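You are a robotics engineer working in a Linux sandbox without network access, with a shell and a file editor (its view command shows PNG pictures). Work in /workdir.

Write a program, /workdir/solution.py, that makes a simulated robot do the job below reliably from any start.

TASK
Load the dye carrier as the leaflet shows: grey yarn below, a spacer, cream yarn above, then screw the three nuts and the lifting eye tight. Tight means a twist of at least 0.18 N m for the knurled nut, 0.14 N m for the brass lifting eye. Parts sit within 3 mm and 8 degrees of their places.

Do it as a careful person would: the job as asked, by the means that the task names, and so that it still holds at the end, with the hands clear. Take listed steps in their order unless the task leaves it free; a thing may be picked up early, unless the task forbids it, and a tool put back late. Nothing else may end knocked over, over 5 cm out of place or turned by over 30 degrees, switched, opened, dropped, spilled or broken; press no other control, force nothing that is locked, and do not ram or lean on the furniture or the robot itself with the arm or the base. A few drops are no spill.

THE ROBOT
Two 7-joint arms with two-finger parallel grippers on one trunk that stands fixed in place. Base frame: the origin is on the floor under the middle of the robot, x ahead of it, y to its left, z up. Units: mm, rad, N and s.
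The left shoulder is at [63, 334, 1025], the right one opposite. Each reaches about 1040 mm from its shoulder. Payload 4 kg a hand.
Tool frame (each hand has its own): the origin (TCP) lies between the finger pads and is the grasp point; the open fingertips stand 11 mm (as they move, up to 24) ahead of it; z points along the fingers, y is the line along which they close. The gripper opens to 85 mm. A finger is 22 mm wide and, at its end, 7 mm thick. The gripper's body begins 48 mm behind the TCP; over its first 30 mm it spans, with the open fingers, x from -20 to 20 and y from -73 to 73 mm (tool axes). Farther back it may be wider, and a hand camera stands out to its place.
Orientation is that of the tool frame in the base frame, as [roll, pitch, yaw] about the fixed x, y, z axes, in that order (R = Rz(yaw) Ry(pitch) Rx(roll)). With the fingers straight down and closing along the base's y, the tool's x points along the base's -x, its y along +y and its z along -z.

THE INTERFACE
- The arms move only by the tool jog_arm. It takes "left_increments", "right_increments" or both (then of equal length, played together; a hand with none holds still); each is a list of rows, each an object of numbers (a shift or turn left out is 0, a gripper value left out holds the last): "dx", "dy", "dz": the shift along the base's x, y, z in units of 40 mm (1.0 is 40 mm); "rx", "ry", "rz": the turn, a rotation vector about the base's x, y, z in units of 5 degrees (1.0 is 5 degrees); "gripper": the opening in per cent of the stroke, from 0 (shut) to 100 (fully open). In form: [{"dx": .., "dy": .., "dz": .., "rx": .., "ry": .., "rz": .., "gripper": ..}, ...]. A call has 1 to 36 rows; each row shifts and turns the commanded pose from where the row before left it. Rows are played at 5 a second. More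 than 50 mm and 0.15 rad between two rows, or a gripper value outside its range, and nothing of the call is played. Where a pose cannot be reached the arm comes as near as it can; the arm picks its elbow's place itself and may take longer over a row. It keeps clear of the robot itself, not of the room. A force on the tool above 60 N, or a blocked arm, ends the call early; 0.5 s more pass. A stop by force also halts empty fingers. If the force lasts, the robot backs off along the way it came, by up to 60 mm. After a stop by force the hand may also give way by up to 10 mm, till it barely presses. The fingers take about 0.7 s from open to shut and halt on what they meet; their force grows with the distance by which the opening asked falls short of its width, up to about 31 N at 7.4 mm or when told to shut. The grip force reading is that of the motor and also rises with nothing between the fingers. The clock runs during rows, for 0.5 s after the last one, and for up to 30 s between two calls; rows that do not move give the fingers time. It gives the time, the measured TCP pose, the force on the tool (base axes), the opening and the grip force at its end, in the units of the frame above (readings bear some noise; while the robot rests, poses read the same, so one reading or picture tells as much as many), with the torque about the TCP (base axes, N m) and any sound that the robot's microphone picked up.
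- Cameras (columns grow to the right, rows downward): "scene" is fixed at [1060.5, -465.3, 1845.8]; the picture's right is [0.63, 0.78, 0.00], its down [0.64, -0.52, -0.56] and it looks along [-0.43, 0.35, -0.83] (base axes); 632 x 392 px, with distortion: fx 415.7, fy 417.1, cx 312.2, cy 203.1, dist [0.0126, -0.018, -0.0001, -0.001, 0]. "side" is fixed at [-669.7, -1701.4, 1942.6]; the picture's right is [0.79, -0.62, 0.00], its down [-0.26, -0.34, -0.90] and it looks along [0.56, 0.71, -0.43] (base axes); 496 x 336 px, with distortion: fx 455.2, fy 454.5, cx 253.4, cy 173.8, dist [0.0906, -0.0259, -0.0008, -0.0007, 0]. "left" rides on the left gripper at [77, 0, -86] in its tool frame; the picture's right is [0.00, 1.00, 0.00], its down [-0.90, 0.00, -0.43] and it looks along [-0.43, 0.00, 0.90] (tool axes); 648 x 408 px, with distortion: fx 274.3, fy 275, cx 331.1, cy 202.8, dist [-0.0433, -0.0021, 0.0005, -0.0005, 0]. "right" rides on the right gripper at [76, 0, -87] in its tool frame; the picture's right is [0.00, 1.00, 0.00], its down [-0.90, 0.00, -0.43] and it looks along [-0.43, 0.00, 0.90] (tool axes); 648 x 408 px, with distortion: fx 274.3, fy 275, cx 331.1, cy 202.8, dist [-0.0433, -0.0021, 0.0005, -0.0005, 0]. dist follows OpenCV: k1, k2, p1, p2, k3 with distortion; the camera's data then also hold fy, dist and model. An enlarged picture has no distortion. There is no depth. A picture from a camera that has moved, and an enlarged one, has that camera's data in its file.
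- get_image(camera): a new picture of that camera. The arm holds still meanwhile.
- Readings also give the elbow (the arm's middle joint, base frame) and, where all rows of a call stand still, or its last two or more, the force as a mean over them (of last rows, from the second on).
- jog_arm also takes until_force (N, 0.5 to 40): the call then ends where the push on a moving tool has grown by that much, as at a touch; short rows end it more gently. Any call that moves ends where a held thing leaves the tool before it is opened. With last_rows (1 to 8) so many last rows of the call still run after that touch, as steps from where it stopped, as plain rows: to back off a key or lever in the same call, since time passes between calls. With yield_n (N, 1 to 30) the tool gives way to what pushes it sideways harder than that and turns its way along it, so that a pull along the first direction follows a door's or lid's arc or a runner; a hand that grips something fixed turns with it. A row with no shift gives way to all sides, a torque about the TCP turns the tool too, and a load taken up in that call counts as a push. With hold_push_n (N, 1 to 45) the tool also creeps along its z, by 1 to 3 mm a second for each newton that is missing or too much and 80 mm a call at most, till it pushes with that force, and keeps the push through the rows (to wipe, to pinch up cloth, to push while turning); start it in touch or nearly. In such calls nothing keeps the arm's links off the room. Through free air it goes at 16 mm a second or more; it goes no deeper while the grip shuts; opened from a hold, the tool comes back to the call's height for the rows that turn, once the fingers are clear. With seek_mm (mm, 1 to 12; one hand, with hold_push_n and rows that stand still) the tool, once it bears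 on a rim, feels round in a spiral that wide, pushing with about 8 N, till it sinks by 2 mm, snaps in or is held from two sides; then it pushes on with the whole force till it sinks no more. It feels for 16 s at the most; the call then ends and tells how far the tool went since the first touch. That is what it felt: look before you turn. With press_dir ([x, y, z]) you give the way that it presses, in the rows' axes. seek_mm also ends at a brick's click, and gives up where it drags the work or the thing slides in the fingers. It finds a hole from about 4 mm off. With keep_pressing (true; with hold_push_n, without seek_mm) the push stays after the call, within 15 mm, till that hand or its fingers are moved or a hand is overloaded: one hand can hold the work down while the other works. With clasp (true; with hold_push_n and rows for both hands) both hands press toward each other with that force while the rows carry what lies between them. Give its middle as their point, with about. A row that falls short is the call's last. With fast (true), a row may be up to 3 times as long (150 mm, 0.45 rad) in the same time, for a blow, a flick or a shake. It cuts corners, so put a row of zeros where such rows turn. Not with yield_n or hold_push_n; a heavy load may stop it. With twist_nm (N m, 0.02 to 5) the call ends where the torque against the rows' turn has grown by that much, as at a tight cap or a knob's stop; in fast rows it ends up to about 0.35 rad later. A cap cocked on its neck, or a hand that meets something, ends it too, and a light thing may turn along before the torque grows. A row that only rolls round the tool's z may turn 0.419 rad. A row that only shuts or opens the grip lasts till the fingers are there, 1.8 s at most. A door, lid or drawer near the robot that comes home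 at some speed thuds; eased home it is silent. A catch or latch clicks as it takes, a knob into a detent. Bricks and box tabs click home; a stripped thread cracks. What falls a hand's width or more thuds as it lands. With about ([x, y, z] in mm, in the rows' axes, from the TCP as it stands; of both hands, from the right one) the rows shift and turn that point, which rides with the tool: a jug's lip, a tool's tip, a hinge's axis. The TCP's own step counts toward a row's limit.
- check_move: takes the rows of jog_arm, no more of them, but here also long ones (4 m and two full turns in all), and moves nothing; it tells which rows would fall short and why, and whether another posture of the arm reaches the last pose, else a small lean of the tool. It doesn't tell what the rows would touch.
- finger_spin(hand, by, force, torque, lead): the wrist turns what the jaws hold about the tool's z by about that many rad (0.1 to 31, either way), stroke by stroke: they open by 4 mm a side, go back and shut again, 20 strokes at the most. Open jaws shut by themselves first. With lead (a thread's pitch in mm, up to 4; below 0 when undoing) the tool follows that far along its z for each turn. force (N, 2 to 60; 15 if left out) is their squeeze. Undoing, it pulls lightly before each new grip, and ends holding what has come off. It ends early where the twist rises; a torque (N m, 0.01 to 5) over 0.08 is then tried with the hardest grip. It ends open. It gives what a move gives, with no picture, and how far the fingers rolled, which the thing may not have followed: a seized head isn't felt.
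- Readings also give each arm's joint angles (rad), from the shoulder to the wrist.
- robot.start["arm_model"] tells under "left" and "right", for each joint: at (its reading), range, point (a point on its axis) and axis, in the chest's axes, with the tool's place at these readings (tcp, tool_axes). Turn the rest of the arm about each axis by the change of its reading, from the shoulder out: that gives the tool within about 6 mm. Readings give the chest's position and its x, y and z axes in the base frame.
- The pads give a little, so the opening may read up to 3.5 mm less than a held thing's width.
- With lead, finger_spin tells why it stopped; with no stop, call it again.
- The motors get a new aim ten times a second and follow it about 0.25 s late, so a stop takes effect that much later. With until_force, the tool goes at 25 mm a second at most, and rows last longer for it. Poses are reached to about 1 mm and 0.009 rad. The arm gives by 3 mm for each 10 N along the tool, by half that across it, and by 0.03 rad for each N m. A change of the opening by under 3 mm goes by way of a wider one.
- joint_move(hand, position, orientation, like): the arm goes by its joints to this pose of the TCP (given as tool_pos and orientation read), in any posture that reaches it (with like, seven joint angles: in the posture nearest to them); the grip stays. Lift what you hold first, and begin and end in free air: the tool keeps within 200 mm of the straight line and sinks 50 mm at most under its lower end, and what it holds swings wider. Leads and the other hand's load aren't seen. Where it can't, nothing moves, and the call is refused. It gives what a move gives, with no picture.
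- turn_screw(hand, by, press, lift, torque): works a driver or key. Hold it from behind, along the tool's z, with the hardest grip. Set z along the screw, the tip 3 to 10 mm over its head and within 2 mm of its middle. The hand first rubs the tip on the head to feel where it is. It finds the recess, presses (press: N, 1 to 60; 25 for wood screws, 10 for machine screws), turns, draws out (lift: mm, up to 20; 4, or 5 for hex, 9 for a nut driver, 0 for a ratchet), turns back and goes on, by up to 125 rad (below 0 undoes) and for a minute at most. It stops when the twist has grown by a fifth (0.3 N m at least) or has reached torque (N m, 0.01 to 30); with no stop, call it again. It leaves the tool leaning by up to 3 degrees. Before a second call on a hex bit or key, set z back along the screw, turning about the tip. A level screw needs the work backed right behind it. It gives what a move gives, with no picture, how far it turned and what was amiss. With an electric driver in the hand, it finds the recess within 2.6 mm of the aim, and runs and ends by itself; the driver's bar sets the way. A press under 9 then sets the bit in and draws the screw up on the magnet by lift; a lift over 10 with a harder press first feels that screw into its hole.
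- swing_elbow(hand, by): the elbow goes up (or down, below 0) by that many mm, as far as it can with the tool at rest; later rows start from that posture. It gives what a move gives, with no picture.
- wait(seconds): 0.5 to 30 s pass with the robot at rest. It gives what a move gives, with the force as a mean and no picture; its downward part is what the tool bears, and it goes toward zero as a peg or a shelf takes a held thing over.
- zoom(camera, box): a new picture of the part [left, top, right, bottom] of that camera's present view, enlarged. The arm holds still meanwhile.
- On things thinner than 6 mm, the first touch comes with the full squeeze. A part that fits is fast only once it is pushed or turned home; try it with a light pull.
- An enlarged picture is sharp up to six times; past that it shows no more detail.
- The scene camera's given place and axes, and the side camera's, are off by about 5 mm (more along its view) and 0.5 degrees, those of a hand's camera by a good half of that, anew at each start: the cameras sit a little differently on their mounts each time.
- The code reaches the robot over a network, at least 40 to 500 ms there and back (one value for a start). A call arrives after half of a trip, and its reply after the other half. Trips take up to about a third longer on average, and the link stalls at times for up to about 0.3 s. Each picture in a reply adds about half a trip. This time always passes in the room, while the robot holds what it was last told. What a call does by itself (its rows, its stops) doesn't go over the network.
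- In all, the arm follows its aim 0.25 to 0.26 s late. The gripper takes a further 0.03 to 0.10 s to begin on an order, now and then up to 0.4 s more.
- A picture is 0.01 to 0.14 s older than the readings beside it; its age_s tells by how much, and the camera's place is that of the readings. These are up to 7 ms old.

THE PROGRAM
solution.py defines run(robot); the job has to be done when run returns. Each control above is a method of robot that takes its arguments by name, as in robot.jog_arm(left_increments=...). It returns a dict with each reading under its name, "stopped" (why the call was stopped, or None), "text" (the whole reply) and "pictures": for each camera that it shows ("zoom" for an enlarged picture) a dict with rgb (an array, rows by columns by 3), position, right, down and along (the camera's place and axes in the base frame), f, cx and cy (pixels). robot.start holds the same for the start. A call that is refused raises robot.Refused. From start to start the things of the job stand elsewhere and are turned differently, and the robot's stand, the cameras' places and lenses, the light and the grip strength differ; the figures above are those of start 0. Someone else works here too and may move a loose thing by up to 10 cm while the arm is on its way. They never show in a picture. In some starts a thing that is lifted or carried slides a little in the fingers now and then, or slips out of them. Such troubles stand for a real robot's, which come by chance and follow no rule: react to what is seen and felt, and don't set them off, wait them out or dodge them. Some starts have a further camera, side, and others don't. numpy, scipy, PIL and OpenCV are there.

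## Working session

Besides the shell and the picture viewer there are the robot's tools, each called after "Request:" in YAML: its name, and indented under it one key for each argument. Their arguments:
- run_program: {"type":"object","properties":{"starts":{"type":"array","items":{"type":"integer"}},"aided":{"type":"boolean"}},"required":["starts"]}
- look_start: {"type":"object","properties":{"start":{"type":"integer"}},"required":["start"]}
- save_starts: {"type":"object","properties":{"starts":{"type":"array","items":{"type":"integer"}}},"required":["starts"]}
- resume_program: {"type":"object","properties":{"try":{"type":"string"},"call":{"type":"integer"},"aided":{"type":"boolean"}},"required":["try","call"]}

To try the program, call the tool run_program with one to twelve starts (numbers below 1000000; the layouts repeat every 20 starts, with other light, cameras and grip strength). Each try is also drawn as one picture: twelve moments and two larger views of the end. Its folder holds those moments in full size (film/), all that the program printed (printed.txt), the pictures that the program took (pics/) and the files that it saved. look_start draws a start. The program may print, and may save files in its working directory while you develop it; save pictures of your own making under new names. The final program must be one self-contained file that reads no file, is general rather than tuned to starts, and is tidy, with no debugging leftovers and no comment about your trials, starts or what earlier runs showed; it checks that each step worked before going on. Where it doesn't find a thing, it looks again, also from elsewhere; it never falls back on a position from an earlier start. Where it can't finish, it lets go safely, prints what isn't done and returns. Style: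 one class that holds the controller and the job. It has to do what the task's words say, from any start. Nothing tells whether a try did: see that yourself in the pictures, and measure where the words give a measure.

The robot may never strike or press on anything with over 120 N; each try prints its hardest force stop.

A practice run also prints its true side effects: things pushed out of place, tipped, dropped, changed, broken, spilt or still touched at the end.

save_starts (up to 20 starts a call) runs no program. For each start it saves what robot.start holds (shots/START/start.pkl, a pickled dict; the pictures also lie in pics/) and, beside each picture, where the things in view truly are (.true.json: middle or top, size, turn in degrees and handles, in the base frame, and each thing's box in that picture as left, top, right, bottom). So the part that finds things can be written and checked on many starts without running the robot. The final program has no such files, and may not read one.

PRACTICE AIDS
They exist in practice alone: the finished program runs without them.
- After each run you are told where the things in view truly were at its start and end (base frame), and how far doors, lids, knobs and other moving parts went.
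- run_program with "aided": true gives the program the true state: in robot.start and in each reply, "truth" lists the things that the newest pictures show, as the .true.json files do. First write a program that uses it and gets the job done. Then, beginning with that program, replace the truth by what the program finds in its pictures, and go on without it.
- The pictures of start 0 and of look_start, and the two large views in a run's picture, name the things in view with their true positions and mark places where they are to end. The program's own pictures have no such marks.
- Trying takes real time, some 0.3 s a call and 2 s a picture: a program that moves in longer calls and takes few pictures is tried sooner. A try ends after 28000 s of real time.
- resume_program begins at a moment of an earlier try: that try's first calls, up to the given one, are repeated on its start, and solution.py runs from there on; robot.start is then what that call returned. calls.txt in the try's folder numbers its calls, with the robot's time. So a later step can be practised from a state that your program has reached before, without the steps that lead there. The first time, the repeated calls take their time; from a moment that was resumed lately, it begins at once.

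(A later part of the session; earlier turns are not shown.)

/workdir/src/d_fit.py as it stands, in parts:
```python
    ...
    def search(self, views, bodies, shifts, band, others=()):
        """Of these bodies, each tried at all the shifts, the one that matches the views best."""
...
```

Request:
run_program:
  starts: [20,21,22,23,24,25,26,27,28,29,30,31]
  aided: true

```text
start 20: the program ran to its end; ended at 1373 s after 647 calls; force stops 0; side effects: none; picture: runs/016_start20/film.png
truly, at the start (base frame, mm): grey yarn package middle [788.0, 158.0, 874.0], turned 81.0 degrees; cream yarn package middle [693.0, -19.0, 874.0], turned -165.0 degrees; orange spacer middle [769.0, -10.0, 856.0], turned -63.0 degrees; grey yarn package middle [599.0, 13.0, 874.0], turned -96.0 degrees; cream yarn package middle [725.0, -452.0, 874.0], turned 163.0 degrees; orange spacer middle [601.0, 117.0, 856.0], turned -59.0 degrees; grey yarn package middle [705.0, 100.0, 874.0], turned -82.0 degrees; cream yarn package middle [633.0, -545.0, 874.0], turned -52.0 degrees; orange spacer middle [531.0, 98.0, 856.0], turned -135.0 degrees; knurled nut middle [625.0, -326.0, 859.0], turned -55.0 degrees; knurled nut middle [632.0, -413.0, 859.0], turned -120.0 degrees; knurled nut middle [533.0, -422.0, 859.0], turned -38.0 degrees; brass lifting eye middle [500.0, -138.0, 875.0], turned -46.0 degrees; dye carrier middle [660.0, -170.0, 939.0], turned -90.0 degrees; leaflet middle [619.0, 430.0, 983.0], turned -87.0 degrees
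truly, at the end (base frame, mm): grey yarn package middle [634.0, -126.0, 898.0], turned 35.0 degrees; cream yarn package middle [710.0, -170.0, 958.0], turned 172.0 degrees; grey yarn package middle [710.0, -170.0, 898.0], turned -117.0 degrees; cream yarn package middle [635.0, -126.0, 958.0], turned 158.0 degrees; orange spacer middle [710.0, -171.0, 928.0], turned -67.0 degrees; grey yarn package middle [635.0, -213.0, 898.0], turned -104.0 degrees; cream yarn package middle [635.0, -212.0, 958.0], turned -11.0 degrees; orange spacer middle [635.0, -214.0, 928.0], turned -156.0 degrees; knurled nut middle [635.0, -126.0, 991.0], turned -43.0 degrees; knurled nut middle [710.0, -170.0, 991.0], turned -109.0 degrees; knurled nut middle [635.0, -213.0, 991.0], turned -20.0 degrees; brass lifting eye middle [660.0, -170.0, 1041.0], turned 26.0 degrees; leaflet middle [619.0, 430.0, 983.0], turned -87.0 degrees
truly, parts that move: yarn scale tare button slides from 0 (shut) to 2 (open) mm: -0 at the start, -0 to -0 on the way, -0 at the end
Setback: the spacer did not come up with the hand.
Setback: the lifting eye does not go on its rod.
The carrier is loaded and screwed tight.
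time 1372.7 cpu 40

start 21: the program ran to its end; ended at 1182 s after 544 calls; force stops 0; side effects: none; picture: runs/016_start21/film.png
truly, at the start (base frame, mm): grey yarn package middle [778.0, 104.0, 874.0], turned 144.0 degrees; cream yarn package middle [520.0, -152.0, 874.0], turned 5.0 degrees; orange spacer middle [644.0, -41.0, 856.0], turned -1.0 degrees; grey yarn package middle [571.0, 95.0, 874.0], turned -169.0 degrees; cream yarn package middle [817.0, -284.0, 874.0], turned 101.0 degrees; orange spacer middle [731.0, -37.0, 856.0], turned 61.0 degrees; grey yarn package middle [654.0, 65.0, 874.0], turned -135.0 degrees; cream yarn package middle [667.0, -474.0, 874.0], turned 102.0 degrees; orange spacer middle [569.0, 2.0, 856.0], turned 117.0 degrees; knurled nut middle [706.0, -297.0, 859.0], turned 148.0 degrees; knurled nut middle [634.0, -395.0, 859.0], turned -9.0 degrees; knurled nut middle [541.0, -313.0, 859.0], turned 4.0 degrees; brass lifting eye middle [593.0, -461.0, 875.0], turned 23.0 degrees; dye carrier middle [660.0, -170.0, 939.0], turned -90.0 degrees; leaflet middle [618.0, 416.0, 983.0], turned -85.0 degrees
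truly, at the end (base frame, mm): grey yarn package middle [635.0, -127.0, 898.0], turned 112.0 degrees; cream yarn package middle [710.0, -170.0, 958.0], turned -2.0 degrees; orange spacer middle [710.0, -170.0, 928.0], turned -43.0 degrees; grey yarn package middle [710.0, -171.0, 898.0], turned 171.0 degrees; cream yarn package middle [635.0, -127.0, 958.0], turned 95.0 degrees; orange spacer middle [635.0, -127.0, 928.0], turned 27.0 degrees; grey yarn package middle [634.0, -213.0, 898.0], turned -149.0 degrees; cream yarn package middle [634.0, -213.0, 958.0], turned 127.0 degrees; orange spacer middle [635.0, -214.0, 928.0], turned 90.0 degrees; knurled nut middle [635.0, -127.0, 991.0], turned 174.0 degrees; knurled nut middle [635.0, -213.0, 991.0], turned -20.0 degrees; knurled nut middle [710.0, -170.0, 991.0], turned 6.0 degrees; brass lifting eye middle [660.0, -170.0, 1041.0], turned -9.0 degrees; leaflet middle [618.0, 416.0, 983.0], turned -85.0 degrees
truly, parts that move: yarn scale tare button slides from 0 (shut) to 2 (open) mm: -0 at the start, -0 to -0 on the way, -0 at the end
The carrier is loaded and screwed tight.
time 1181.6 cpu 31

start 22: the program ran to its end; ended at 1116 s after 544 calls; force stops 0; side effects: none; picture: runs/016_start22/film.png
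truly, at the start (base frame, mm): grey yarn package middle [562.0, 163.0, 874.0], turned -136.0 degrees; cream yarn package middle [474.0, -198.0, 874.0], turned 91.0 degrees; orange spacer middle [475.0, -36.0, 856.0], turned -148.0 degrees; grey yarn package middle [697.0, 48.0, 874.0], turned -11.0 degrees; cream yarn package middle [620.0, -543.0, 874.0], turned -67.0 degrees; orange spacer middle [608.0, 67.0, 856.0], turned -122.0 degrees; grey yarn package middle [728.0, 231.0, 874.0], turned 57.0 degrees; cream yarn package middle [669.0, -333.0, 874.0], turned -4.0 degrees; orange spacer middle [684.0, 136.0, 856.0], turned 68.0 degrees; knurled nut middle [756.0, -127.0, 859.0], turned -37.0 degrees; knurled nut middle [736.0, -231.0, 859.0], turned -61.0 degrees; knurled nut middle [559.0, -344.0, 859.0], turned 121.0 degrees; brass lifting eye middle [479.0, 165.0, 875.0], turned -165.0 degrees; dye carrier middle [610.0, -120.0, 939.0], turned -90.0 degrees; leaflet middle [551.0, 436.0, 983.0], turned -88.0 degrees; navy yarn ball middle [806.0, 26.0, 873.0], turned -173.0 degrees
truly, at the end (base frame, mm): grey yarn package middle [585.0, -76.0, 898.0], turned 145.0 degrees; cream yarn package middle [660.0, -119.0, 958.0], turned 93.0 degrees; orange spacer middle [585.0, -163.0, 928.0], turned -167.0 degrees; grey yarn package middle [660.0, -120.0, 898.0], turned -46.0 degrees; cream yarn package middle [584.0, -76.0, 958.0], turned -61.0 degrees; orange spacer middle [660.0, -120.0, 928.0], turned -132.0 degrees; grey yarn package middle [584.0, -163.0, 898.0], turned 22.0 degrees; cream yarn package middle [584.0, -163.0, 958.0], turned 13.0 degrees; orange spacer middle [585.0, -77.0, 928.0], turned 46.0 degrees; knurled nut middle [585.0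, -77.0, 991.0], turned -107.0 degrees; knurled nut middle [660.0, -120.0, 991.0], turned -61.0 degrees; knurled nut middle [585.0, -163.0, 991.0], turned 125.0 degrees; brass lifting eye middle [610.0, -120.0, 1041.0], turned 127.0 degrees; leaflet middle [551.0, 436.0, 983.0], turned -88.0 degrees
truly, parts that move: yarn scale tare button slides from 0 (shut) to 2 (open) mm: -0 at the start, -0 to -0 on the way, -0 at the end
The carrier is loaded and screwed tight.
time 1115.5 cpu 31

start 23: the program ran to its end; ended at 1163 s after 546 calls; force stops 0; side effects: none; picture: runs/016_start23/film.png
truly, at the start (base frame, mm): grey yarn package middle [491.0, 66.0, 874.0], turned 159.0 degrees; cream yarn package middle [634.0, -355.0, 874.0], turned 1.0 degrees; orange spacer middle [516.0, 217.0, 856.0], turned -77.0 degrees; grey yarn package middle [585.0, 78.0, 874.0], turned -104.0 degrees; cream yarn package middle [621.0, -232.0, 874.0], turned 53.0 degrees; orange spacer middle [691.0, -128.0, 856.0], turned -152.0 degrees; grey yarn package middle [667.0, 137.0, 874.0], turned 74.0 degrees; cream yarn package middle [452.0, -429.0, 874.0], turned 66.0 degrees; orange spacer middle [748.0, 326.0, 856.0], turned -148.0 degrees; knurled nut middle [429.0, -157.0, 859.0], turned 147.0 degrees; knurled nut middle [536.0, -464.0, 859.0], turned -71.0 degrees; knurled nut middle [558.0, -355.0, 859.0], turned -61.0 degrees; brass lifting eye middle [421.0, -216.0, 875.0], turned -169.0 degrees; leaflet middle [529.0, 499.0, 983.0], turned -92.0 degrees; dye carrier middle [560.0, -70.0, 939.0], turned -90.0 degrees; navy yarn ball middle [756.0, 76.0, 873.0], turned -173.0 degrees
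truly, at the end (base frame, mm): grey yarn package middle [610.0, -70.0, 898.0], turned 148.0 degrees; cream yarn package middle [610.0, -69.0, 958.0], turned 29.0 degrees; orange spacer middle [535.0, -113.0, 928.0], turned 162.0 degrees; grey yarn package middle [535.0, -113.0, 898.0], turned -97.0 degrees; cream yarn package middle [534.0, -112.0, 958.0], turned 68.0 degrees; orange spacer middle [610.0, -69.0, 928.0], turned -141.0 degrees; grey yarn package middle [535.0, -27.0, 898.0], turned 53.0 degrees; cream yarn package middle [536.0, -27.0, 958.0], turned 151.0 degrees; orange spacer middle [535.0, -26.0, 928.0], turned 105.0 degrees; knurled nut middle [535.0, -26.0, 991.0], turned 96.0 degrees; knurled nut middle [610.0, -70.0, 991.0], turned -43.0 degrees; knurled nut middle [535.0, -113.0, 991.0], turned -59.0 degrees; brass lifting eye middle [560.0, -70.0, 1041.0], turned -149.0 degrees; leaflet middle [529.0, 499.0, 983.0], turned -92.0 degrees
truly, parts that move: yarn scale tare button slides from 0 (shut) to 2 (open) mm: -0 at the start, -0 to -0 on the way, -0 at the end
The carrier is loaded and screwed tight.
time 1162.6 cpu 29

start 24: the program ran to its end; ended at 1010 s after 528 calls; force stops 0; side effects: none; picture: runs/016_start24/film.png
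truly, at the start (base frame, mm): grey yarn package middle [559.0, 8.0, 874.0], turned -49.0 degrees; cream yarn package middle [477.0, -85.0, 874.0], turned 89.0 degrees; orange spacer middle [481.0, 106.0, 856.0], turned 4.0 degrees; grey yarn package middle [659.0, -20.0, 874.0], turned 31.0 degrees; cream yarn package middle [643.0, -470.0, 874.0], turned 3.0 degrees; orange spacer middle [473.0, 0.0, 856.0], turned -51.0 degrees; grey yarn package middle [686.0, 139.0, 874.0], turned 179.0 degrees; cream yarn package middle [541.0, -535.0, 874.0], turned 144.0 degrees; orange spacer middle [611.0, 137.0, 856.0], turned -157.0 degrees; knurled nut middle [511.0, -430.0, 859.0], turned -111.0 degrees; knurled nut middle [783.0, -219.0, 859.0], turned -72.0 degrees; knurled nut middle [541.0, -323.0, 859.0], turned -84.0 degrees; brass lifting eye middle [575.0, -445.0, 875.0], turned 90.0 degrees; dye carrier middle [610.0, -170.0, 939.0], turned -90.0 degrees
truly, at the end (base frame, mm): grey yarn package middle [660.0, -170.0, 898.0], turned -70.0 degrees; cream yarn package middle [584.0, -213.0, 958.0], turned 71.0 degrees; orange spacer middle [660.0, -170.0, 928.0], turned -31.0 degrees; grey yarn package middle [585.0, -214.0, 898.0], turned 37.0 degrees; cream yarn package middle [661.0, -170.0, 958.0], turned 30.0 degrees; orange spacer middle [585.0, -213.0, 928.0], turned -91.0 degrees; grey yarn package middle [585.0, -127.0, 898.0], turned 145.0 degrees; cream yarn package middle [585.0, -127.0, 958.0], turned 148.0 degrees; orange spacer middle [585.0, -127.0, 928.0], turned -166.0 degrees; knurled nut middle [660.0, -170.0, 991.0], turned -124.0 degrees; knurled nut middle [585.0, -127.0, 991.0], turned -69.0 degrees; knurled nut middle [585.0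, -213.0, 991.0], turned -84.0 degrees; brass lifting eye middle [610.0, -170.0, 1041.0], turned 178.0 degrees; leaflet middle [554.0, 438.0, 983.0], turned -90.0 degrees
truly, parts that move: yarn scale tare button slides from 0 (shut) to 2 (open) mm: -0 at the start, -0 to -0 on the way, -0 at the end
The carrier is loaded and screwed tight.
time 1009.8 cpu 31

start 25: the program ran to its end; ended at 1378 s after 621 calls; force stops 0; side effects: none; picture: runs/016_start25/film.png
truly, at the start (base frame, mm): grey yarn package middle [767.0, 351.0, 874.0], turned -94.0 degrees; cream yarn package middle [768.0, -125.0, 874.0], turned -91.0 degrees; orange spacer middle [599.0, 205.0, 856.0], turned 167.0 degrees; grey yarn package middle [491.0, 266.0, 874.0], turned 148.0 degrees; cream yarn package middle [527.0, -215.0, 874.0], turned 97.0 degrees; orange spacer middle [697.0, 117.0, 856.0], turned 179.0 degrees; grey yarn package middle [686.0, 202.0, 874.0], turned 119.0 degrees; cream yarn package middle [606.0, -274.0, 874.0], turned -109.0 degrees; orange spacer middle [450.0, 83.0, 856.0], turned -109.0 degrees; knurled nut middle [524.0, 143.0, 859.0], turned -160.0 degrees; knurled nut middle [448.0, -223.0, 859.0], turned -139.0 degrees; knurled nut middle [548.0, -370.0, 859.0], turned -16.0 degrees; brass lifting eye middle [470.0, -43.0, 875.0], turned 53.0 degrees; dye carrier middle [610.0, -20.0, 939.0], turned -90.0 degrees; leaflet middle [559.0, 569.0, 983.0], turned -87.0 degrees
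truly, at the end (base frame, mm): grey yarn package middle [585.0, 24.0, 898.0], turned -126.0 degrees; cream yarn package middle [661.0, -20.0, 958.0], turned -100.0 degrees; orange spacer middle [586.0, 23.0, 928.0], turned 142.0 degrees; grey yarn package middle [660.0, -20.0, 898.0], turned 147.0 degrees; cream yarn package middle [585.0, -62.0, 958.0], turned 110.0 degrees; orange spacer middle [660.0, -20.0, 928.0], turned -169.0 degrees; grey yarn package middle [585.0, -63.0, 898.0], turned 135.0 degrees; cream yarn package middle [586.0, 23.0, 958.0], turned -119.0 degrees; orange spacer middle [585.0, -63.0, 928.0], turned -131.0 degrees; knurled nut middle [586.0, 23.0, 991.0], turned 178.0 degrees; knurled nut middle [585.0, -63.0, 991.0], turned -143.0 degrees; knurled nut middle [660.0, -21.0, 991.0], turned 2.0 degrees; brass lifting eye middle [610.0, -20.0, 1041.0], turned 17.0 degrees; leaflet middle [552.0, 574.0, 983.0], turned -88.0 degrees
truly, parts that move: yarn scale tare button slides from 0 (shut) to 2 (open) mm: -0 at the start, -0 to -0 on the way, -0 at the end
Setback: the nut does not go on its rod.
The carrier is loaded and screwed tight.
time 1377.8 cpu 39

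start 26: the program ran to its end; ended at 1191 s after 552 calls; force stops 0; side effects: none; picture: runs/016_start26/film.png
truly, at the start (base frame, mm): grey yarn package middle [590.0, 233.0, 874.0], turned -105.0 degrees; cream yarn package middle [661.0, -259.0, 874.0], turned 7.0 degrees; orange spacer middle [474.0, 92.0, 856.0], turned -176.0 degrees; grey yarn package middle [793.0, -42.0, 874.0], turned 26.0 degrees; cream yarn package middle [528.0, -308.0, 874.0], turned 55.0 degrees; orange spacer middle [502.0, 164.0, 856.0], turned 110.0 degrees; grey yarn package middle [477.0, 276.0, 874.0], turned -102.0 degrees; cream yarn package middle [526.0, -406.0, 874.0], turned -30.0 degrees; orange spacer middle [698.0, 300.0, 856.0], turned 71.0 degrees; knurled nut middle [476.0, -200.0, 859.0], turned -56.0 degrees; knurled nut middle [547.0, -192.0, 859.0], turned 65.0 degrees; knurled nut middle [456.0, -47.0, 859.0], turned 146.0 degrees; brass lifting eye middle [686.0, -140.0, 875.0], turned -124.0 degrees; dye carrier middle [610.0, -20.0, 939.0], turned -90.0 degrees; yarn scale tare button middle [758.0, -361.0, 869.0], slid to -0.0 (shut 0.0, open 2.0)
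truly, at the end (base frame, mm): grey yarn package middle [585.0, 24.0, 898.0], turned -146.0 degrees; cream yarn package middle [660.0, -19.0, 958.0], turned 8.0 degrees; orange spacer middle [585.0, -64.0, 928.0], turned 164.0 degrees; grey yarn package middle [584.0, -64.0, 898.0], turned 31.0 degrees; cream yarn package middle [586.0, -63.0, 958.0], turned 79.0 degrees; orange spacer middle [660.0, -20.0, 928.0], turned 130.0 degrees; grey yarn package middle [660.0, -19.0, 898.0], turned -96.0 degrees; cream yarn package middle [585.0, 24.0, 958.0], turned -26.0 degrees; orange spacer middle [585.0, 23.0, 928.0], turned 39.0 degrees; knurled nut middle [660.0, -20.0, 991.0], turned -49.0 degrees; knurled nut middle [585.0, -63.0, 991.0], turned 68.0 degrees; knurled nut middle [585.0, 24.0, 991.0], turned 150.0 degrees; brass lifting eye middle [610.0, -20.0, 1041.0], turned -152.0 degrees; leaflet middle [570.0, 568.0, 983.0], turned -84.0 degrees; wad of wool waste middle [495.0, -605.0, 857.0], turned 10.0 degrees
truly, parts that move: yarn scale tare button slides from 0 (shut) to 2 (open) mm: -0 at the start, -0 to -0 on the way, -0 at the end
The carrier is loaded and screwed tight.
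time 1191.4 cpu 28

start 27: the program ran to its end; ended at 1217 s after 560 calls; force stops 0; side effects: none; picture: runs/016_start27/film.png
truly, at the start (base frame, mm): grey yarn package middle [831.0, -93.0, 874.0], turned 179.0 degrees; cream yarn package middle [539.0, -409.0, 874.0], turned 99.0 degrees; orange spacer middle [522.0, -231.0, 856.0], turned 151.0 degrees; grey yarn package middle [556.0, 160.0, 874.0], turned -21.0 degrees; cream yarn package middle [514.0, -104.0, 874.0], turned -41.0 degrees; orange spacer middle [580.0, 62.0, 856.0], turned 43.0 degrees; grey yarn package middle [622.0, 252.0, 874.0], turned 28.0 degrees; cream yarn package middle [606.0, -242.0, 874.0], turned -82.0 degrees; orange spacer middle [665.0, 106.0, 856.0], turned -37.0 degrees; knurled nut middle [708.0, -210.0, 859.0], turned 34.0 degrees; knurled nut middle [650.0, -481.0, 859.0], turned -117.0 degrees; knurled nut middle [721.0, -322.0, 859.0], turned 30.0 degrees; brass lifting eye middle [585.0, -329.0, 875.0], turned -80.0 degrees; dye carrier middle [660.0, -70.0, 939.0], turned -90.0 degrees
truly, at the end (base frame, mm): grey yarn package middle [634.0, -114.0, 898.0], turned -174.0 degrees; cream yarn package middle [636.0, -27.0, 958.0], turned 103.0 degrees; orange spacer middle [635.0, -114.0, 928.0], turned 156.0 degrees; grey yarn package middle [710.0, -71.0, 898.0], turned -64.0 degrees; cream yarn package middle [710.0, -71.0, 958.0], turned -59.0 degrees; orange spacer middle [710.0, -71.0, 928.0], turned 9.0 degrees; grey yarn package middle [635.0, -27.0, 898.0], turned -40.0 degrees; cream yarn package middle [635.0, -115.0, 958.0], turned -70.0 degrees; orange spacer middle [635.0, -27.0, 928.0], turned -47.0 degrees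; knurled nut middle [635.0, -114.0, 991.0], turned 31.0 degrees; knurled nut middle [710.0, -71.0, 991.0], turned -102.0 degrees; knurled nut middle [635.0, -27.0, 991.0], turned 37.0 degrees; brass lifting eye middle [660.0, -71.0, 1041.0], turned 19.0 degrees; leaflet middle [615.0, 529.0, 983.0], turned -89.0 degrees
truly, parts that move: yarn scale tare button slides from 0 (shut) to 2 (open) mm: -0 at the start, -0 to -0 on the way, -0 at the end
The carrier is loaded and screwed tight.
time 1217.2 cpu 29

start 28: the program ran to its end; ended at 1057 s after 569 calls; force stops 0; side effects: none; picture: runs/016_start28/film.png
truly, at the start (base frame, mm): grey yarn package middle [549.0, 111.0, 874.0], turned 124.0 degrees; cream yarn package middle [585.0, -361.0, 874.0], turned -121.0 degrees; orange spacer middle [442.0, 17.0, 856.0], turned -14.0 degrees; grey yarn package middle [463.0, 150.0, 874.0], turned 35.0 degrees; cream yarn package middle [595.0, -487.0, 874.0], turned 89.0 degrees; orange spacer middle [661.0, 81.0, 856.0], turned -118.0 degrees; grey yarn package middle [723.0, 261.0, 874.0], turned -174.0 degrees; cream yarn package middle [449.0, -376.0, 874.0], turned 171.0 degrees; orange spacer middle [678.0, 7.0, 856.0], turned -76.0 degrees; knurled nut middle [498.0, -264.0, 859.0], turned 116.0 degrees; knurled nut middle [412.0, -215.0, 859.0], turned 87.0 degrees; knurled nut middle [434.0, -48.0, 859.0], turned -10.0 degrees; brass lifting eye middle [779.0, -198.0, 875.0], turned 98.0 degrees; dye carrier middle [560.0, -120.0, 939.0], turned -90.0 degrees; leaflet middle [506.0, 481.0, 983.0], turned -87.0 degrees
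truly, at the end (base frame, mm): grey yarn package middle [611.0, -121.0, 898.0], turned -158.0 degrees; cream yarn package middle [535.0, -76.0, 958.0], turned -127.0 degrees; orange spacer middle [610.0, -120.0, 928.0], turned -38.0 degrees; grey yarn package middle [535.0, -77.0, 898.0], turned -12.0 degrees; cream yarn package middle [611.0, -120.0, 958.0], turned 126.0 degrees; orange spacer middle [535.0, -77.0, 928.0], turned -137.0 degrees; grey yarn package middle [535.0, -164.0, 898.0], turned 167.0 degrees; cream yarn package middle [535.0, -164.0, 958.0], turned -163.0 degrees; orange spacer middle [535.0, -164.0, 928.0], turned -79.0 degrees; knurled nut middle [535.0, -77.0, 991.0], turned 113.0 degrees; knurled nut middle [610.0, -120.0, 991.0], turned 99.0 degrees; knurled nut middle [535.0, -163.0, 991.0], turned -37.0 degrees; brass lifting eye middle [560.0, -120.0, 1041.0], turned 42.0 degrees; leaflet middle [506.0, 481.0, 983.0], turned -87.0 degrees
truly, parts that move: yarn scale tare button slides from 0 (shut) to 2 (open) mm: -0 at the start, -0 to -0 on the way, -0 at the end
Setback: the spacer did not come up with the hand.
The carrier is loaded and screwed tight.
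time 1056.7 cpu 37

start 29: the program ran to its end; ended at 1178 s after 531 calls; force stops 0; side effects: none; picture: runs/016_start29/film.png
truly, at the start (base frame, mm): grey yarn package middle [521.0, 14.0, 874.0], turned 175.0 degrees; cream yarn package middle [484.0, -474.0, 874.0], turned -102.0 degrees; orange spacer middle [771.0, -134.0, 856.0], turned 59.0 degrees; grey yarn package middle [607.0, 64.0, 874.0], turned 85.0 degrees; cream yarn package middle [753.0, -241.0, 874.0], turned -20.0 degrees; orange spacer middle [489.0, 92.0, 856.0], turned -12.0 degrees; grey yarn package middle [691.0, 191.0, 874.0], turned -178.0 degrees; cream yarn package middle [635.0, -448.0, 874.0], turned -18.0 degrees; orange spacer middle [587.0, 190.0, 856.0], turned -54.0 degrees; knurled nut middle [641.0, -559.0, 859.0], turned -33.0 degrees; knurled nut middle [625.0, -274.0, 859.0], turned -23.0 degrees; knurled nut middle [488.0, -317.0, 859.0], turned -68.0 degrees; brass lifting eye middle [494.0, -202.0, 875.0], turned 5.0 degrees; dye carrier middle [610.0, -120.0, 939.0], turned -90.0 degrees; leaflet middle [533.0, 449.0, 983.0], turned -90.0 degrees
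truly, at the end (base frame, mm): grey yarn package middle [660.0, -120.0, 898.0], turned 156.0 degrees; cream yarn package middle [584.0, -163.0, 958.0], turned -66.0 degrees; orange spacer middle [584.0, -163.0, 928.0], turned 63.0 degrees; grey yarn package middle [585.0, -77.0, 898.0], turned 82.0 degrees; cream yarn package middle [659.0, -120.0, 958.0], turned -9.0 degrees; orange spacer middle [660.0, -120.0, 928.0], turned -37.0 degrees; grey yarn package middle [584.0, -163.0, 898.0], turned 171.0 degrees; cream yarn package middle [584.0, -77.0, 958.0], turned -21.0 degrees; orange spacer middle [585.0, -77.0, 928.0], turned 119.0 degrees; knurled nut middle [660.0, -120.0, 991.0], turned -7.0 degrees; knurled nut middle [585.0, -77.0, 991.0], turned -10.0 degrees; knurled nut middle [585.0, -163.0, 991.0], turned -60.0 degrees; brass lifting eye middle [610.0, -120.0, 1041.0], turned 39.0 degrees; leaflet middle [533.0, 449.0, 983.0], turned -90.0 degrees
truly, parts that move: yarn scale tare button slides from 0 (shut) to 2 (open) mm: -0 at the start, -0 to -0 on the way, -0 at the end
The carrier is loaded and screwed tight.
time 1177.7 cpu 28

start 30: the program ran to its end; ended at 1127 s after 543 calls; force stops 0; side effects: none; picture: runs/016_start30/film.png
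truly, at the start (base frame, mm): grey yarn package middle [622.0, 206.0, 874.0], turned 41.0 degrees; cream yarn package middle [611.0, -272.0, 874.0], turned 1.0 degrees; orange spacer middle [481.0, 49.0, 856.0], turned -80.0 degrees; grey yarn package middle [477.0, -27.0, 874.0], turned -75.0 degrees; cream yarn package middle [745.0, -164.0, 874.0], turned 94.0 degrees; orange spacer middle [555.0, 64.0, 856.0], turned -16.0 degrees; grey yarn package middle [642.0, 106.0, 874.0], turned 100.0 degrees; cream yarn package middle [531.0, -207.0, 874.0], turned -116.0 degrees; orange spacer middle [465.0, 205.0, 856.0], turned -103.0 degrees; knurled nut middle [712.0, 70.0, 859.0], turned -68.0 degrees; knurled nut middle [573.0, -385.0, 859.0], turned -28.0 degrees; knurled nut middle [484.0, -335.0, 859.0], turned 149.0 degrees; brass lifting eye middle [668.0, -434.0, 875.0], turned 89.0 degrees; dye carrier middle [610.0, -70.0, 939.0], turned -90.0 degrees
truly, at the end (base frame, mm): grey yarn package middle [585.0, -112.0, 898.0], turned 22.0 degrees; cream yarn package middle [586.0, -27.0, 958.0], turned -26.0 degrees; orange spacer middle [661.0, -70.0, 928.0], turned -100.0 degrees; grey yarn package middle [660.0, -70.0, 898.0], turned -84.0 degrees; cream yarn package middle [660.0, -69.0, 958.0], turned 102.0 degrees; orange spacer middle [585.0, -113.0, 928.0], turned -54.0 degrees; grey yarn package middle [586.0, -27.0, 898.0], turned 86.0 degrees; cream yarn package middle [584.0, -113.0, 958.0], turned -109.0 degrees; orange spacer middle [586.0, -26.0, 928.0], turned -119.0 degrees; knurled nut middle [585.0, -26.0, 991.0], turned -96.0 degrees; knurled nut middle [585.0, -113.0, 991.0], turned -14.0 degrees; knurled nut middle [660.0,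 -70.0, 991.0], turned 171.0 degrees; brass lifting eye middle [610.0, -70.0, 1041.0], turned -170.0 degrees; leaflet middle [580.0, 507.0, 983.0], turned -94.0 degrees
truly, parts that move: yarn scale tare button slides from 0 (shut) to 2 (open) mm: -0 at the start, -0 to -0 on the way, -0 at the end
The carrier is loaded and screwed tight.
time 1126.7 cpu 31

start 31: the program ran to its end; ended at 1246 s after 564 calls; force stops 0; side effects: none; picture: runs/016_start31/film.png
truly, at the start (base frame, mm): grey yarn package middle [743.0, 216.0, 874.0], turned 44.0 degrees; cream yarn package middle [787.0, -98.0, 874.0], turned 75.0 degrees; orange spacer middle [672.0, 312.0, 856.0], turned 30.0 degrees; grey yarn package middle [520.0, 192.0, 874.0], turned 175.0 degrees; cream yarn package middle [665.0, -186.0, 874.0], turned -96.0 degrees; orange spacer middle [515.0, 74.0, 856.0], turned -18.0 degrees; grey yarn package middle [534.0, 295.0, 874.0], turned 40.0 degrees; cream yarn package middle [644.0, -366.0, 874.0], turned 155.0 degrees; orange spacer middle [633.0, 228.0, 856.0], turned 135.0 degrees; knurled nut middle [645.0, -109.0, 859.0], turned 147.0 degrees; knurled nut middle [538.0, -286.0, 859.0], turned 23.0 degrees; knurled nut middle [530.0, -182.0, 859.0], turned 47.0 degrees; brass lifting eye middle [549.0, -85.0, 875.0], turned -88.0 degrees; dye carrier middle [660.0, 30.0, 939.0], turned -90.0 degrees
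truly, at the end (base frame, mm): grey yarn package middle [635.0, 73.0, 898.0], turned 29.0 degrees; cream yarn package middle [710.0, 30.0, 958.0], turned 72.0 degrees; orange spacer middle [636.0, 73.0, 928.0], turned 20.0 degrees; grey yarn package middle [634.0, -14.0, 898.0], turned -130.0 degrees; cream yarn package middle [635.0, -14.0, 958.0], turned -81.0 degrees; orange spacer middle [635.0, -13.0, 928.0], turned -44.0 degrees; grey yarn package middle [710.0, 30.0, 898.0], turned 41.0 degrees; cream yarn package middle [635.0, 72.0, 958.0], turned 157.0 degrees; orange spacer middle [710.0, 30.0, 928.0], turned 138.0 degrees; knurled nut middle [710.0, 30.0, 991.0], turned 141.0 degrees; knurled nut middle [635.0, -14.0, 991.0], turned 41.0 degrees; knurled nut middle [635.0, 73.0, 991.0], turned 45.0 degrees; brass lifting eye middle [660.0, 30.0, 1041.0], turned -157.0 degrees; leaflet middle [590.0, 620.0, 983.0], turned -89.0 degrees; wad of wool waste middle [545.0, -555.0, 857.0], turned 10.0 degrees
truly, parts that move: yarn scale tare button slides from 0 (shut) to 2 (open) mm: -0 at the start, -0 to -0 on the way, -0 at the end
The carrier is loaded and screwed tight.
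time 1245.5 cpu 27
```

```bash
cd /workdir; grep -h -A400 " screw " runs/016_start21/log.txt | grep -v " carrier " | cut -c1-190 | awk '/ turn /{buf[n++%8]=$0; next} {if(n){s=(n>4?n-4:0); if(n>4)print "   ..." n " turns"; for(i=s;i<n;i++)print buf[i%8]; n=0} print}' | head -70; grep -h STOP runs/016_*/log.txt | cut -c1-200
```

```text
379.0 screw namespace(cost=np.float64(52.14333333333334), kind='nut', hand='right', tilt=8, high=np.float64(48.83341542692429), low=np.float64(-41.16658457307571))
382.8 seen_on nut 0 0.52 [-0.37  0.25  6.78] 0.0
   ...51 turns
558.6 turn -41.2 [ 710.1 -170.1] [ 2.   1.9 -1.2] [-0.12  0.03 -0.04] 25.8 20.8 
563.4 turn 48.8 [ 710.1 -170.2] [-0.1 -0.2  1.4] [0.05 0.06 0.01] 25.8 15.8 
564.8 turn 33.9 [ 710.1 -170.2] [-0.9  0.2 -0.3] [-0.03 -0.01 -0.21] 25.8 16.0 ght hand): the torque grew by the amount asked; th
567.4 turn 48.8 [ 710.1 -170.2] [-1.3 -0.1  0.6] [0.05 0.05 0.03] 27.7 27.0 
571.1 twist [0.05 0.04 0.01]
574.8 turn 31.2 [ 710.  -170.1] [-0.7  0.8  0. ] [-0.06 -0.02 -0.13] 25.7 26.8 ight hand): the torque grew by the amount asked; t
577.1 turn 48.8 [ 710.  -170.1] [0.2 0.2 0.3] [-0.04 -0.01  0.05] 27.9 27.0 
580.8 twist [ 0.01  0.08 -0.08]
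584.7 turn 28.9 [ 710.  -170.1] [ 0.1 -0.3  0. ] [ 0.06 -0.01 -0.06] 26.0 26.7 ight hand): the torque grew by the amount asked; t
584.7 screwed True
587.0 seen_on nut 0 0.56 [-0.17 -0.15 -0.31] 0.0
587.0 move ('nut', 'right', 2, array([ 635., -394.,  880.,   14.,    0.,    0.]))
592.5 sight nut 0.65 [ 634.1  -394.87  859.  ] [-0.74 -0.48  0.  ] 1.0 0.0
599.3 picked 25.6 0.0
603.1 hold 0.49 0.24 0.11 -0.02
606.6 lower nut 139.5 135.4 [0. 0. 0.] [-0.6  0.1  0.1] 25.6
608.9 seen_on nut 2 0.53 [-0.06  0.2   6.34] 0.0
608.9 screw namespace(cost=np.float64(25.84695652173913), kind='nut', hand='right', tilt=0, high=np.float64(116.51741619236569), low=np.float64(1.5174161923656868))
614.7 seen_on nut 2 0.45 [-0.11  0.19  5.81] 0.0
   ...41 turns
735.6 turn 1.5 [ 635.  -213.3] [ 5.2 -1.2 -0.4] [ 0.08 -0.07 -0.02] 25.4 11.2 
740.3 turn 116.5 [ 635.  -213.3] [ 1.6 -2.6  0.3] [0.   0.   0.04] 27.8 21.2 
743.8 turn 52.1 [ 635.  -213.3] [ 0.4 -0.4  0. ] [ 0.02 -0.07 -0.16] 26.1 15.1 ight hand): the torque grew by the amount asked; t
747.2 turn 116.5 [ 635.  -213.3] [0.1 1.1 0.2] [0.   0.06 0.03] 28.3 27.2 
751.0 twist [0.02 0.05 0.03]
755.5 turn 93.7 [ 635.1 -213.3] [-0.8  0.5 -0.1] [ 0.    0.05 -0.26] 25.6 26.1 ight hand): the torque grew by the amount asked; t
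757.7 turn 116.5 [ 635.  -213.3] [-1.6 -1.1  0.4] [-0.01 -0.06  0.03] 27.9 26.8 
761.5 twist [ 0.01 -0.05  0.04]
765.9 turn 92.1 [ 635.1 -213.3] [-0.4 -1.   0.7] [-0.04 -0.04 -0.1 ] 25.4 26.6 ight hand): the torque grew by the amount asked; t
765.9 screwed True
768.2 seen_on nut 2 0.55 [ 0.33  0.03 -0.37] 0.0
768.2 move ('nut', 'right', 1, array([ 707., -296.,  880.,   -7.,    0.,    0.]))
774.8 sight nut 0.67 [ 706.35 -296.28  859.  ] [-1.05  0.09  0.  ] 1.0 0.0
781.9 picked 25.8 0.0
787.8 hold 0.54 -1.13 0.39 -0.09
791.2 lower nut 139.3 135.4 [0. 0. 0.] [-2.2 -0.7  1. ] 25.8
793.5 seen_on nut 1 0.57 [0.09 0.07 7.12] 0.0
793.5 screw namespace(cost=np.float64(27.042727272727273), kind='nut', hand='right', tilt=0, high=np.float64(-5.478449250965838), low=np.float64(-115.47844925096584))
797.7 seen_on nut 1 0.53 [-0.03 -0.    6.15] 0.0
   ...41 turns
915.1 turn -115.5 [ 635.1 -126.6] [1.1 0.1 0. ] [ 0.04 -0.03 -0.03] 26.1 13.4 
919.1 turn -5.5 [ 635.1 -126.6] [ 0.1 -0.1  0.6] [-0.05  0.05  0.02] 27.8 23.0 
922.0 turn -64.1 [ 635.1 -126.6] [ 0.  -0.1  0.5] [-0.01  0.02 -0.08] 26.4 13.5 ght hand): the torque grew by the amount asked; th
925.0 turn -5.5 [ 635.1 -126.6] [-0.3 -0.9 -0.4] [-0.06  0.01 -0.03] 27.8 26.7 
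928.7 twist [-0.01 -0.05 -0.03]
933.9 turn -27.9 [ 635.1 -126.7] [-0.1 -1.2  0. ] [ 0.12  0.   -0.06] 25.9 27.1 ight hand): the torque grew by the amount asked; t
936.2 turn -5.5 [ 635.1 -126.7] [ 1.1 -0.4  0.2] [-0.01 -0.1   0.01] 28.2 26.7 
940.0 twist [0.04 0.03 0.04]
944.1 turn -28.3 [ 635.1 -126.6] [ 0.   0.5 -0.4] [ 0.06  0.02 -0.32] 25.6 26.7 ight hand): the torque grew by the amount asked; t
944.1 screwed True
946.5 seen_on nut 1 0.58 [ 0.1   0.02 -0.63] 0.0
946.5 move ('eye', 'right', 3, array([ 590., -459.,  880.,   46.,    8.,    0.]))
952.5 sight eye 0.31 [ 592.89 -457.67  875.  ] [1.24 0.12 0.  ] 1.0 -231.87
960.3 picked 25.6 0.0
964.8 hold 0.24 4.24 -1.48 0.26
966.7 hold 0.24 -1.32 -1.19 0.2
970.2 lower eye 169.7 170.0 [0. 0. 0.] [ 1.9  1.4 -0.5] 25.6
972.7 seen_on eye 3 0.44 [-0.09 -0.08  5.98] 80.88
972.7 screw namespace(cost=np.float64(45.942727272727275), kind='eye', hand='right', tilt=8, high=np.float64(69.9550691085579), low=np.float64(-40.04493089144211))
977.4 seen_on eye 3 0.37 [-0.01 -0.21  6.04] 81.16
   ...50 turns
1146.9 turn 70.0 [ 660.1 -170.2] [-2.   2.4 -0.3] [0.01 0.08 0.  ] 33.9 26.9 
1150.0 turn -20.0 [ 660.2 -170.1] [-3.3 -0.5  2.1] [0.03 0.02 0.  ] 33.9 26.8 
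1153.6 turn 70.0 [ 660.1 -170. ] [ 1.2 -0.9  0.8] [-0.01 -0.04  0.02] 7.1 26.5 
1156.5 turn 0.4 [ 660.1 -170. ] [ 0.6 -0.9  0.1] [-0.04  0.03 -0.22] 7.1 26.7 ight hand): the torque grew by the amount asked; t
1160.3 twist [-0.2  -0.19 -0.17]
1163.5 turn -9.4 [ 660.1 -170. ] [-0.2 -0.4 -0.1] [-0.04  0.01  0.23] 7.1 27.0 ght hand): the torque grew by the amount asked; th
```

View /workdir/runs/016_start20/film.png

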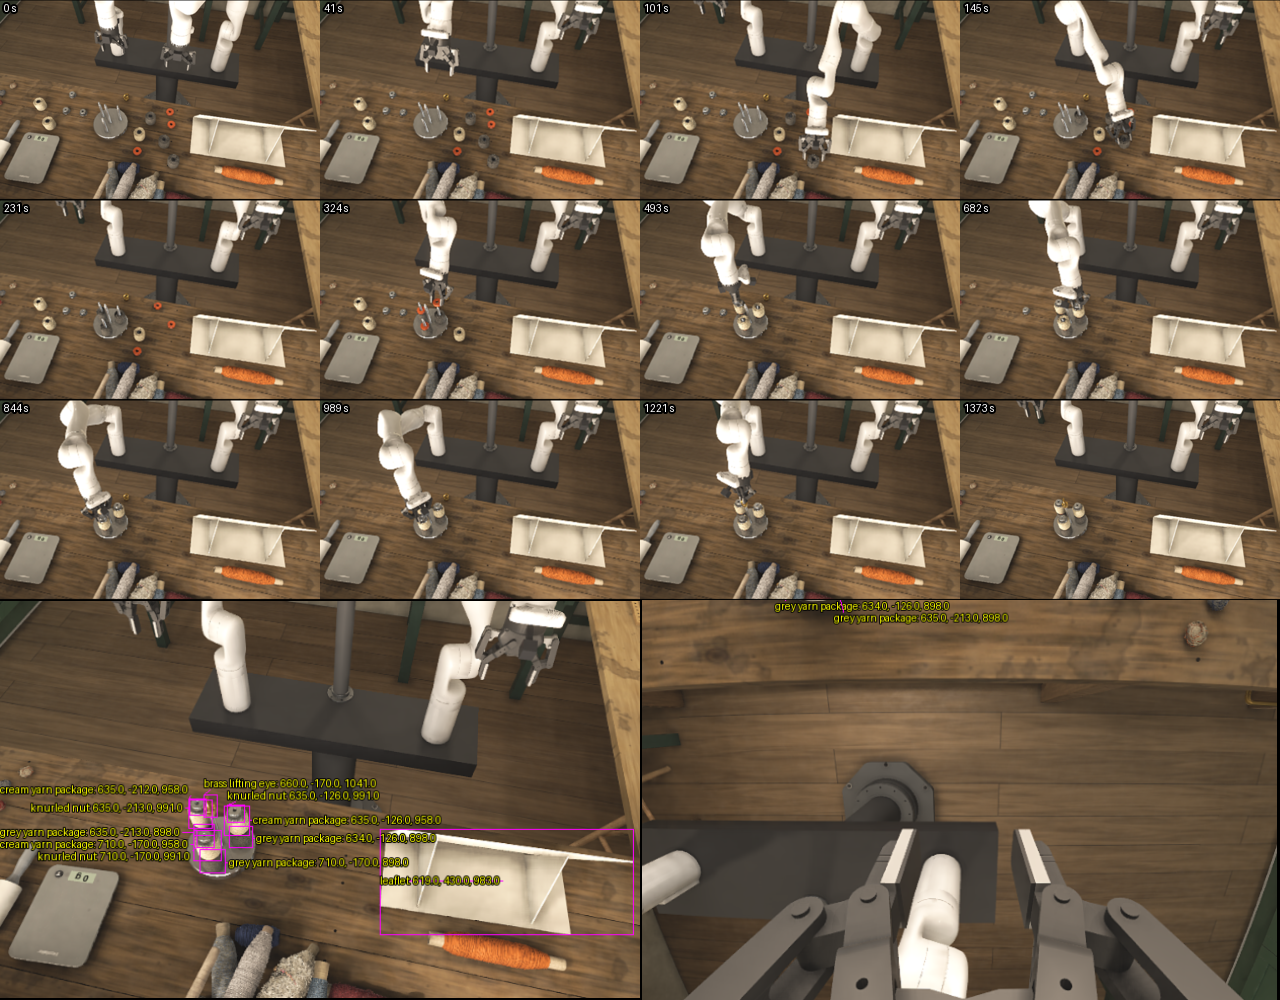

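```bash
cd /workdir; python3 - <<'E'
import re,glob
for d in sorted(glob.glob('runs/016_*')):
    L=open(d+'/log.txt').read().splitlines(); out=[]; cur=None
    for l in L:
        if ' screw ' in l:
            m=re.search(r"kind='(\w+)', hand='(\w+)', tilt=(\d+), high=np.float64\((.*?)\), low=np.float64\((.*?)\)",l); cur=[f"{m[1]} t{m[3]} {float(m[4]):.0f}..{float(m[5]):.0f}:"]; n=0
        elif ' turn ' in l and cur:
            n+=1
            if 'torque grew' in l:
                y=l.split()[2]; t=re.findall(r'\[(.*?)\]',l)[2].split()[2]; o=l.split(']')[3].split()[0]; cur.append(f'{y}({t},{o})')
        elif ' twist ' in l and cur: cur.append('tw%.2f'%(sum(map(float,re.findall(r'\[(.*?)\]',l)[0].split()))/3))
        elif ' screwed ' in l: print(d[-2:],*cur,n//2); cur=None
E
```

```text
20 nut t0 117..2: 79.3(-0.14,28.0) tw0.01 91.9(-0.2,25.6) tw0.09 116.2(-0.2,27.6) 22
20 nut t0 -5..-115: -54.1(-0.22,25.6) tw-0.10 -21.3(-0.06,26.4) tw-0.02 -21.0(-0.15,25.9) 22
20 nut t8 49..-41: -31.9(-0.16,26.0) tw0.10 42.5(0.03,27.1) tw0.13 48.1(-0.14,26.2) 26
20 eye t8 70..-40: 40.1(-0.15,7.1) tw-0.17 25.9(0.17,7.1) tw0.13 25.8(0.16,7.1) 26
21 nut t8 49..-41: 33.9(-0.21,25.8) tw0.03 31.2(-0.13,25.7) tw0.00 28.9(-0.06,26.0) 27
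21 nut t0 117..2: 52.1(-0.16,26.1) tw0.03 93.7(-0.26,25.6) tw-0.00 92.1(-0.1,25.4) 22
21 nut t0 -5..-115: -64.1(-0.08,26.4) tw-0.03 -27.9(-0.06,25.9) tw0.04 -28.3(-0.32,25.6) 22
21 eye t8 70..-40: 0.4(-0.22,7.1) tw-0.19 -9.4(0.23,7.1) tw0.25 -9.3(0.12,7.1) 26
22 nut t0 118..3: 96.1(-0.11,27.7) tw-0.12 101.6(0.05,26.0) tw-0.04 101.7(-0.26,25.7) 22
22 nut t0 54..-56: 14.9(-0.08,26.3) tw0.11 51.0(0.1,26.3) tw0.01 50.5(-0.04,26.0) 22
22 nut t0 -4..-114: -36.3(0.09,26.1) tw0.06 -6.5(-0.12,27.7) tw0.04 -4.9(-0.01,27.2) 22
22 eye t0 76..-34: 47.7(-0.18,33.8) tw-0.20 33.8(0.,33.8) tw0.02 33.3(-0.2,34.4) 26
23 nut t0 173..63: 129.5(-0.17,25.7) tw0.04 163.8(0.02,26.0) tw-0.09 162.4(-0.01,26.0) 22
23 nut t0 55..-55: 29.5(-0.01,26.0) tw0.02 24.8(-0.14,26.2) tw0.05 24.3(-0.25,25.5) 22
23 nut t0 115..5: 65.9(-0.11,26.2) tw-0.11 97.7(-0.11,25.8) tw0.01 98.1(-0.22,26.0) 22
23 eye t0 83..-27: 41.7(-0.22,7.5) tw-0.18 31.0(0.18,7.5) tw0.16 31.0(0.15,7.5) 26
24 nut t0 55..-55: -3.5(-0.07,26.1) tw-0.02 33.6(-0.17,26.0) tw-0.01 32.8(-0.17,25.7) 22
24 nut t0 118..3: 85.8(-0.13,25.3) tw0.04 75.0(-0.18,25.4) tw0.12 117.7(-0.13,26.1) 22
24 nut t0 -4..-119: -13.4(-0.05,27.8) tw0.06 -44.7(-0.22,25.5) tw0.14 -3.4(0.12,26.1) 22
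24 eye t0 71..-39: 7.9(-0.19,7.0) tw-0.19 -2.2(0.22,7.0) tw0.27 -2.2(0.22,7.0) 26
25 nut t0 117..2: 99.6(-0.06,27.7) tw-0.01 107.2(-0.05,25.9) tw-0.09 103.6(0.,26.2) 22
25 nut t0 -5..-115: -59.7(-0.07,25.5) tw-0.03 -24.5(-0.13,26.0) tw-0.01 -24.9(-0.21,25.6) 22
25 nut t15 42..-38: 27.4(0.05,27.4) tw-0.08 23.3(0.01,25.9) tw-0.02 23.8(-0.13,26.0) 28
25 eye t8 84..-26: 29.7(-0.14,7.3) tw-0.15 16.5(0.25,7.3) tw0.23 16.6(0.12,7.3) 26
26 nut t0 117..2: 98.3(-0.18,26.1) tw0.03 91.2(-0.09,25.4) tw0.04 90.8(-0.22,25.6) 22
26 nut t0 -5..-115: -46.6(-0.16,26.1) tw0.11 -5.8(-0.09,26.1) tw0.02 -7.3(-0.23,25.5) 22
26 nut t15 42..-38: -18.4(-0.07,26.2) tw0.05 20.3(-0.13,25.8) tw0.01 18.7(-0.18,25.8) 30
26 eye t8 84..-26: 37.9(-0.17,7.2) tw-0.17 27.8(0.19,7.2) tw0.20 27.7(0.15,7.2) 26
27 nut t0 116..1: 62.8(-0.17,26.1) tw-0.07 98.2(-0.07,25.9) tw0.01 98.1(-0.23,25.6) 22
27 nut t29 33..-107: 13.9(0.12,26.2) tw-0.02 15.1(-0.13,25.8) tw0.06 15.2(-0.24,26.2) 19
27 nut t15 42..-28: -24.5(-0.11,25.9) tw-0.00 12.0(-0.08,26.0) tw0.11 42.2(-0.02,27.7) 34
27 eye t15 78..-32: 30.4(-0.15,7.4) tw-0.14 18.5(0.18,7.4) tw0.16 18.6(0.14,7.4) 26
28 nut t0 56..-59: 23.5(-0.13,28.2) tw-0.02 31.4(-0.2,25.5) tw0.05 55.4(-0.17,28.2) 22
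28 nut t0 -2..-112: -34.4(-0.07,26.0) tw0.05 -8.9(-0.08,27.4) tw0.16 -1.6(0.2,25.8) 22
28 nut t0 114..4: 35.0(0.01,26.3) tw0.08 111.0(-0.04,27.7) tw0.05 112.2(0.02,27.1) 22
28 eye t0 78..-32: 52.6(-0.2,7.2) tw-0.19 41.5(0.19,7.2) tw0.18 41.6(0.09,7.2) 26
29 nut t0 118..3: 87.0(-0.13,28.3) tw-0.02 96.8(-0.05,25.8) tw0.03 96.7(-0.2,26.1) 22
29 nut t0 -4..-114: -66.8(-0.11,25.7) tw-0.03 -31.6(-0.01,26.0) tw0.02 -33.0(-0.14,26.1) 22
29 nut t0 54..-56: 25.4(-0.21,26.1) tw0.03 16.6(-0.22,25.6) tw0.05 15.3(-0.18,26.2) 22
29 eye t0 76..-34: 48.9(-0.15,7.2) tw-0.18 38.9(0.35,7.2) tw0.29 39.0(0.17,7.2) 26
30 nut t0 118..3: 94.1(-0.08,27.8) tw-0.11 97.9(-0.01,25.8) tw-0.02 97.9(-0.18,25.9) 22
30 nut t8 48..-52: -21.2(0.09,25.8) tw0.09 15.7(-0.16,26.0) tw0.08 48.3(0.04,27.4) 26
30 nut t0 -4..-119: -36.9(-0.07,27.7) tw-0.13 -29.0(-0.06,26.1) tw0.06 -28.6(-0.15,25.6) 22
30 eye t0 80..-30: 20.8(-0.23,7.2) tw-0.16 10.0(0.2,7.2) tw0.19 10.1(0.1,7.2) 26
31 nut t8 104..-6: 73.0(-0.12,26.2) tw0.03 66.4(-0.22,26.0) tw0.14 102.9(0.06,26.8) 22
31 nut t0 -4..-114: -57.6(-0.15,25.5) tw-0.04 -22.8(-0.12,25.8) tw-0.04 -23.2(-0.04,26.3) 22
31 nut t22 30..-35: -10.3(-0.11,26.1) tw0.17 29.6(0.15,26.3) tw0.04 28.4(0.,26.3) 35
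31 eye t29 86..-24: 23.8(0.09,7.2) tw0.02 22.8(0.16,7.2) tw0.16 22.9(0.09,7.2) 26
```

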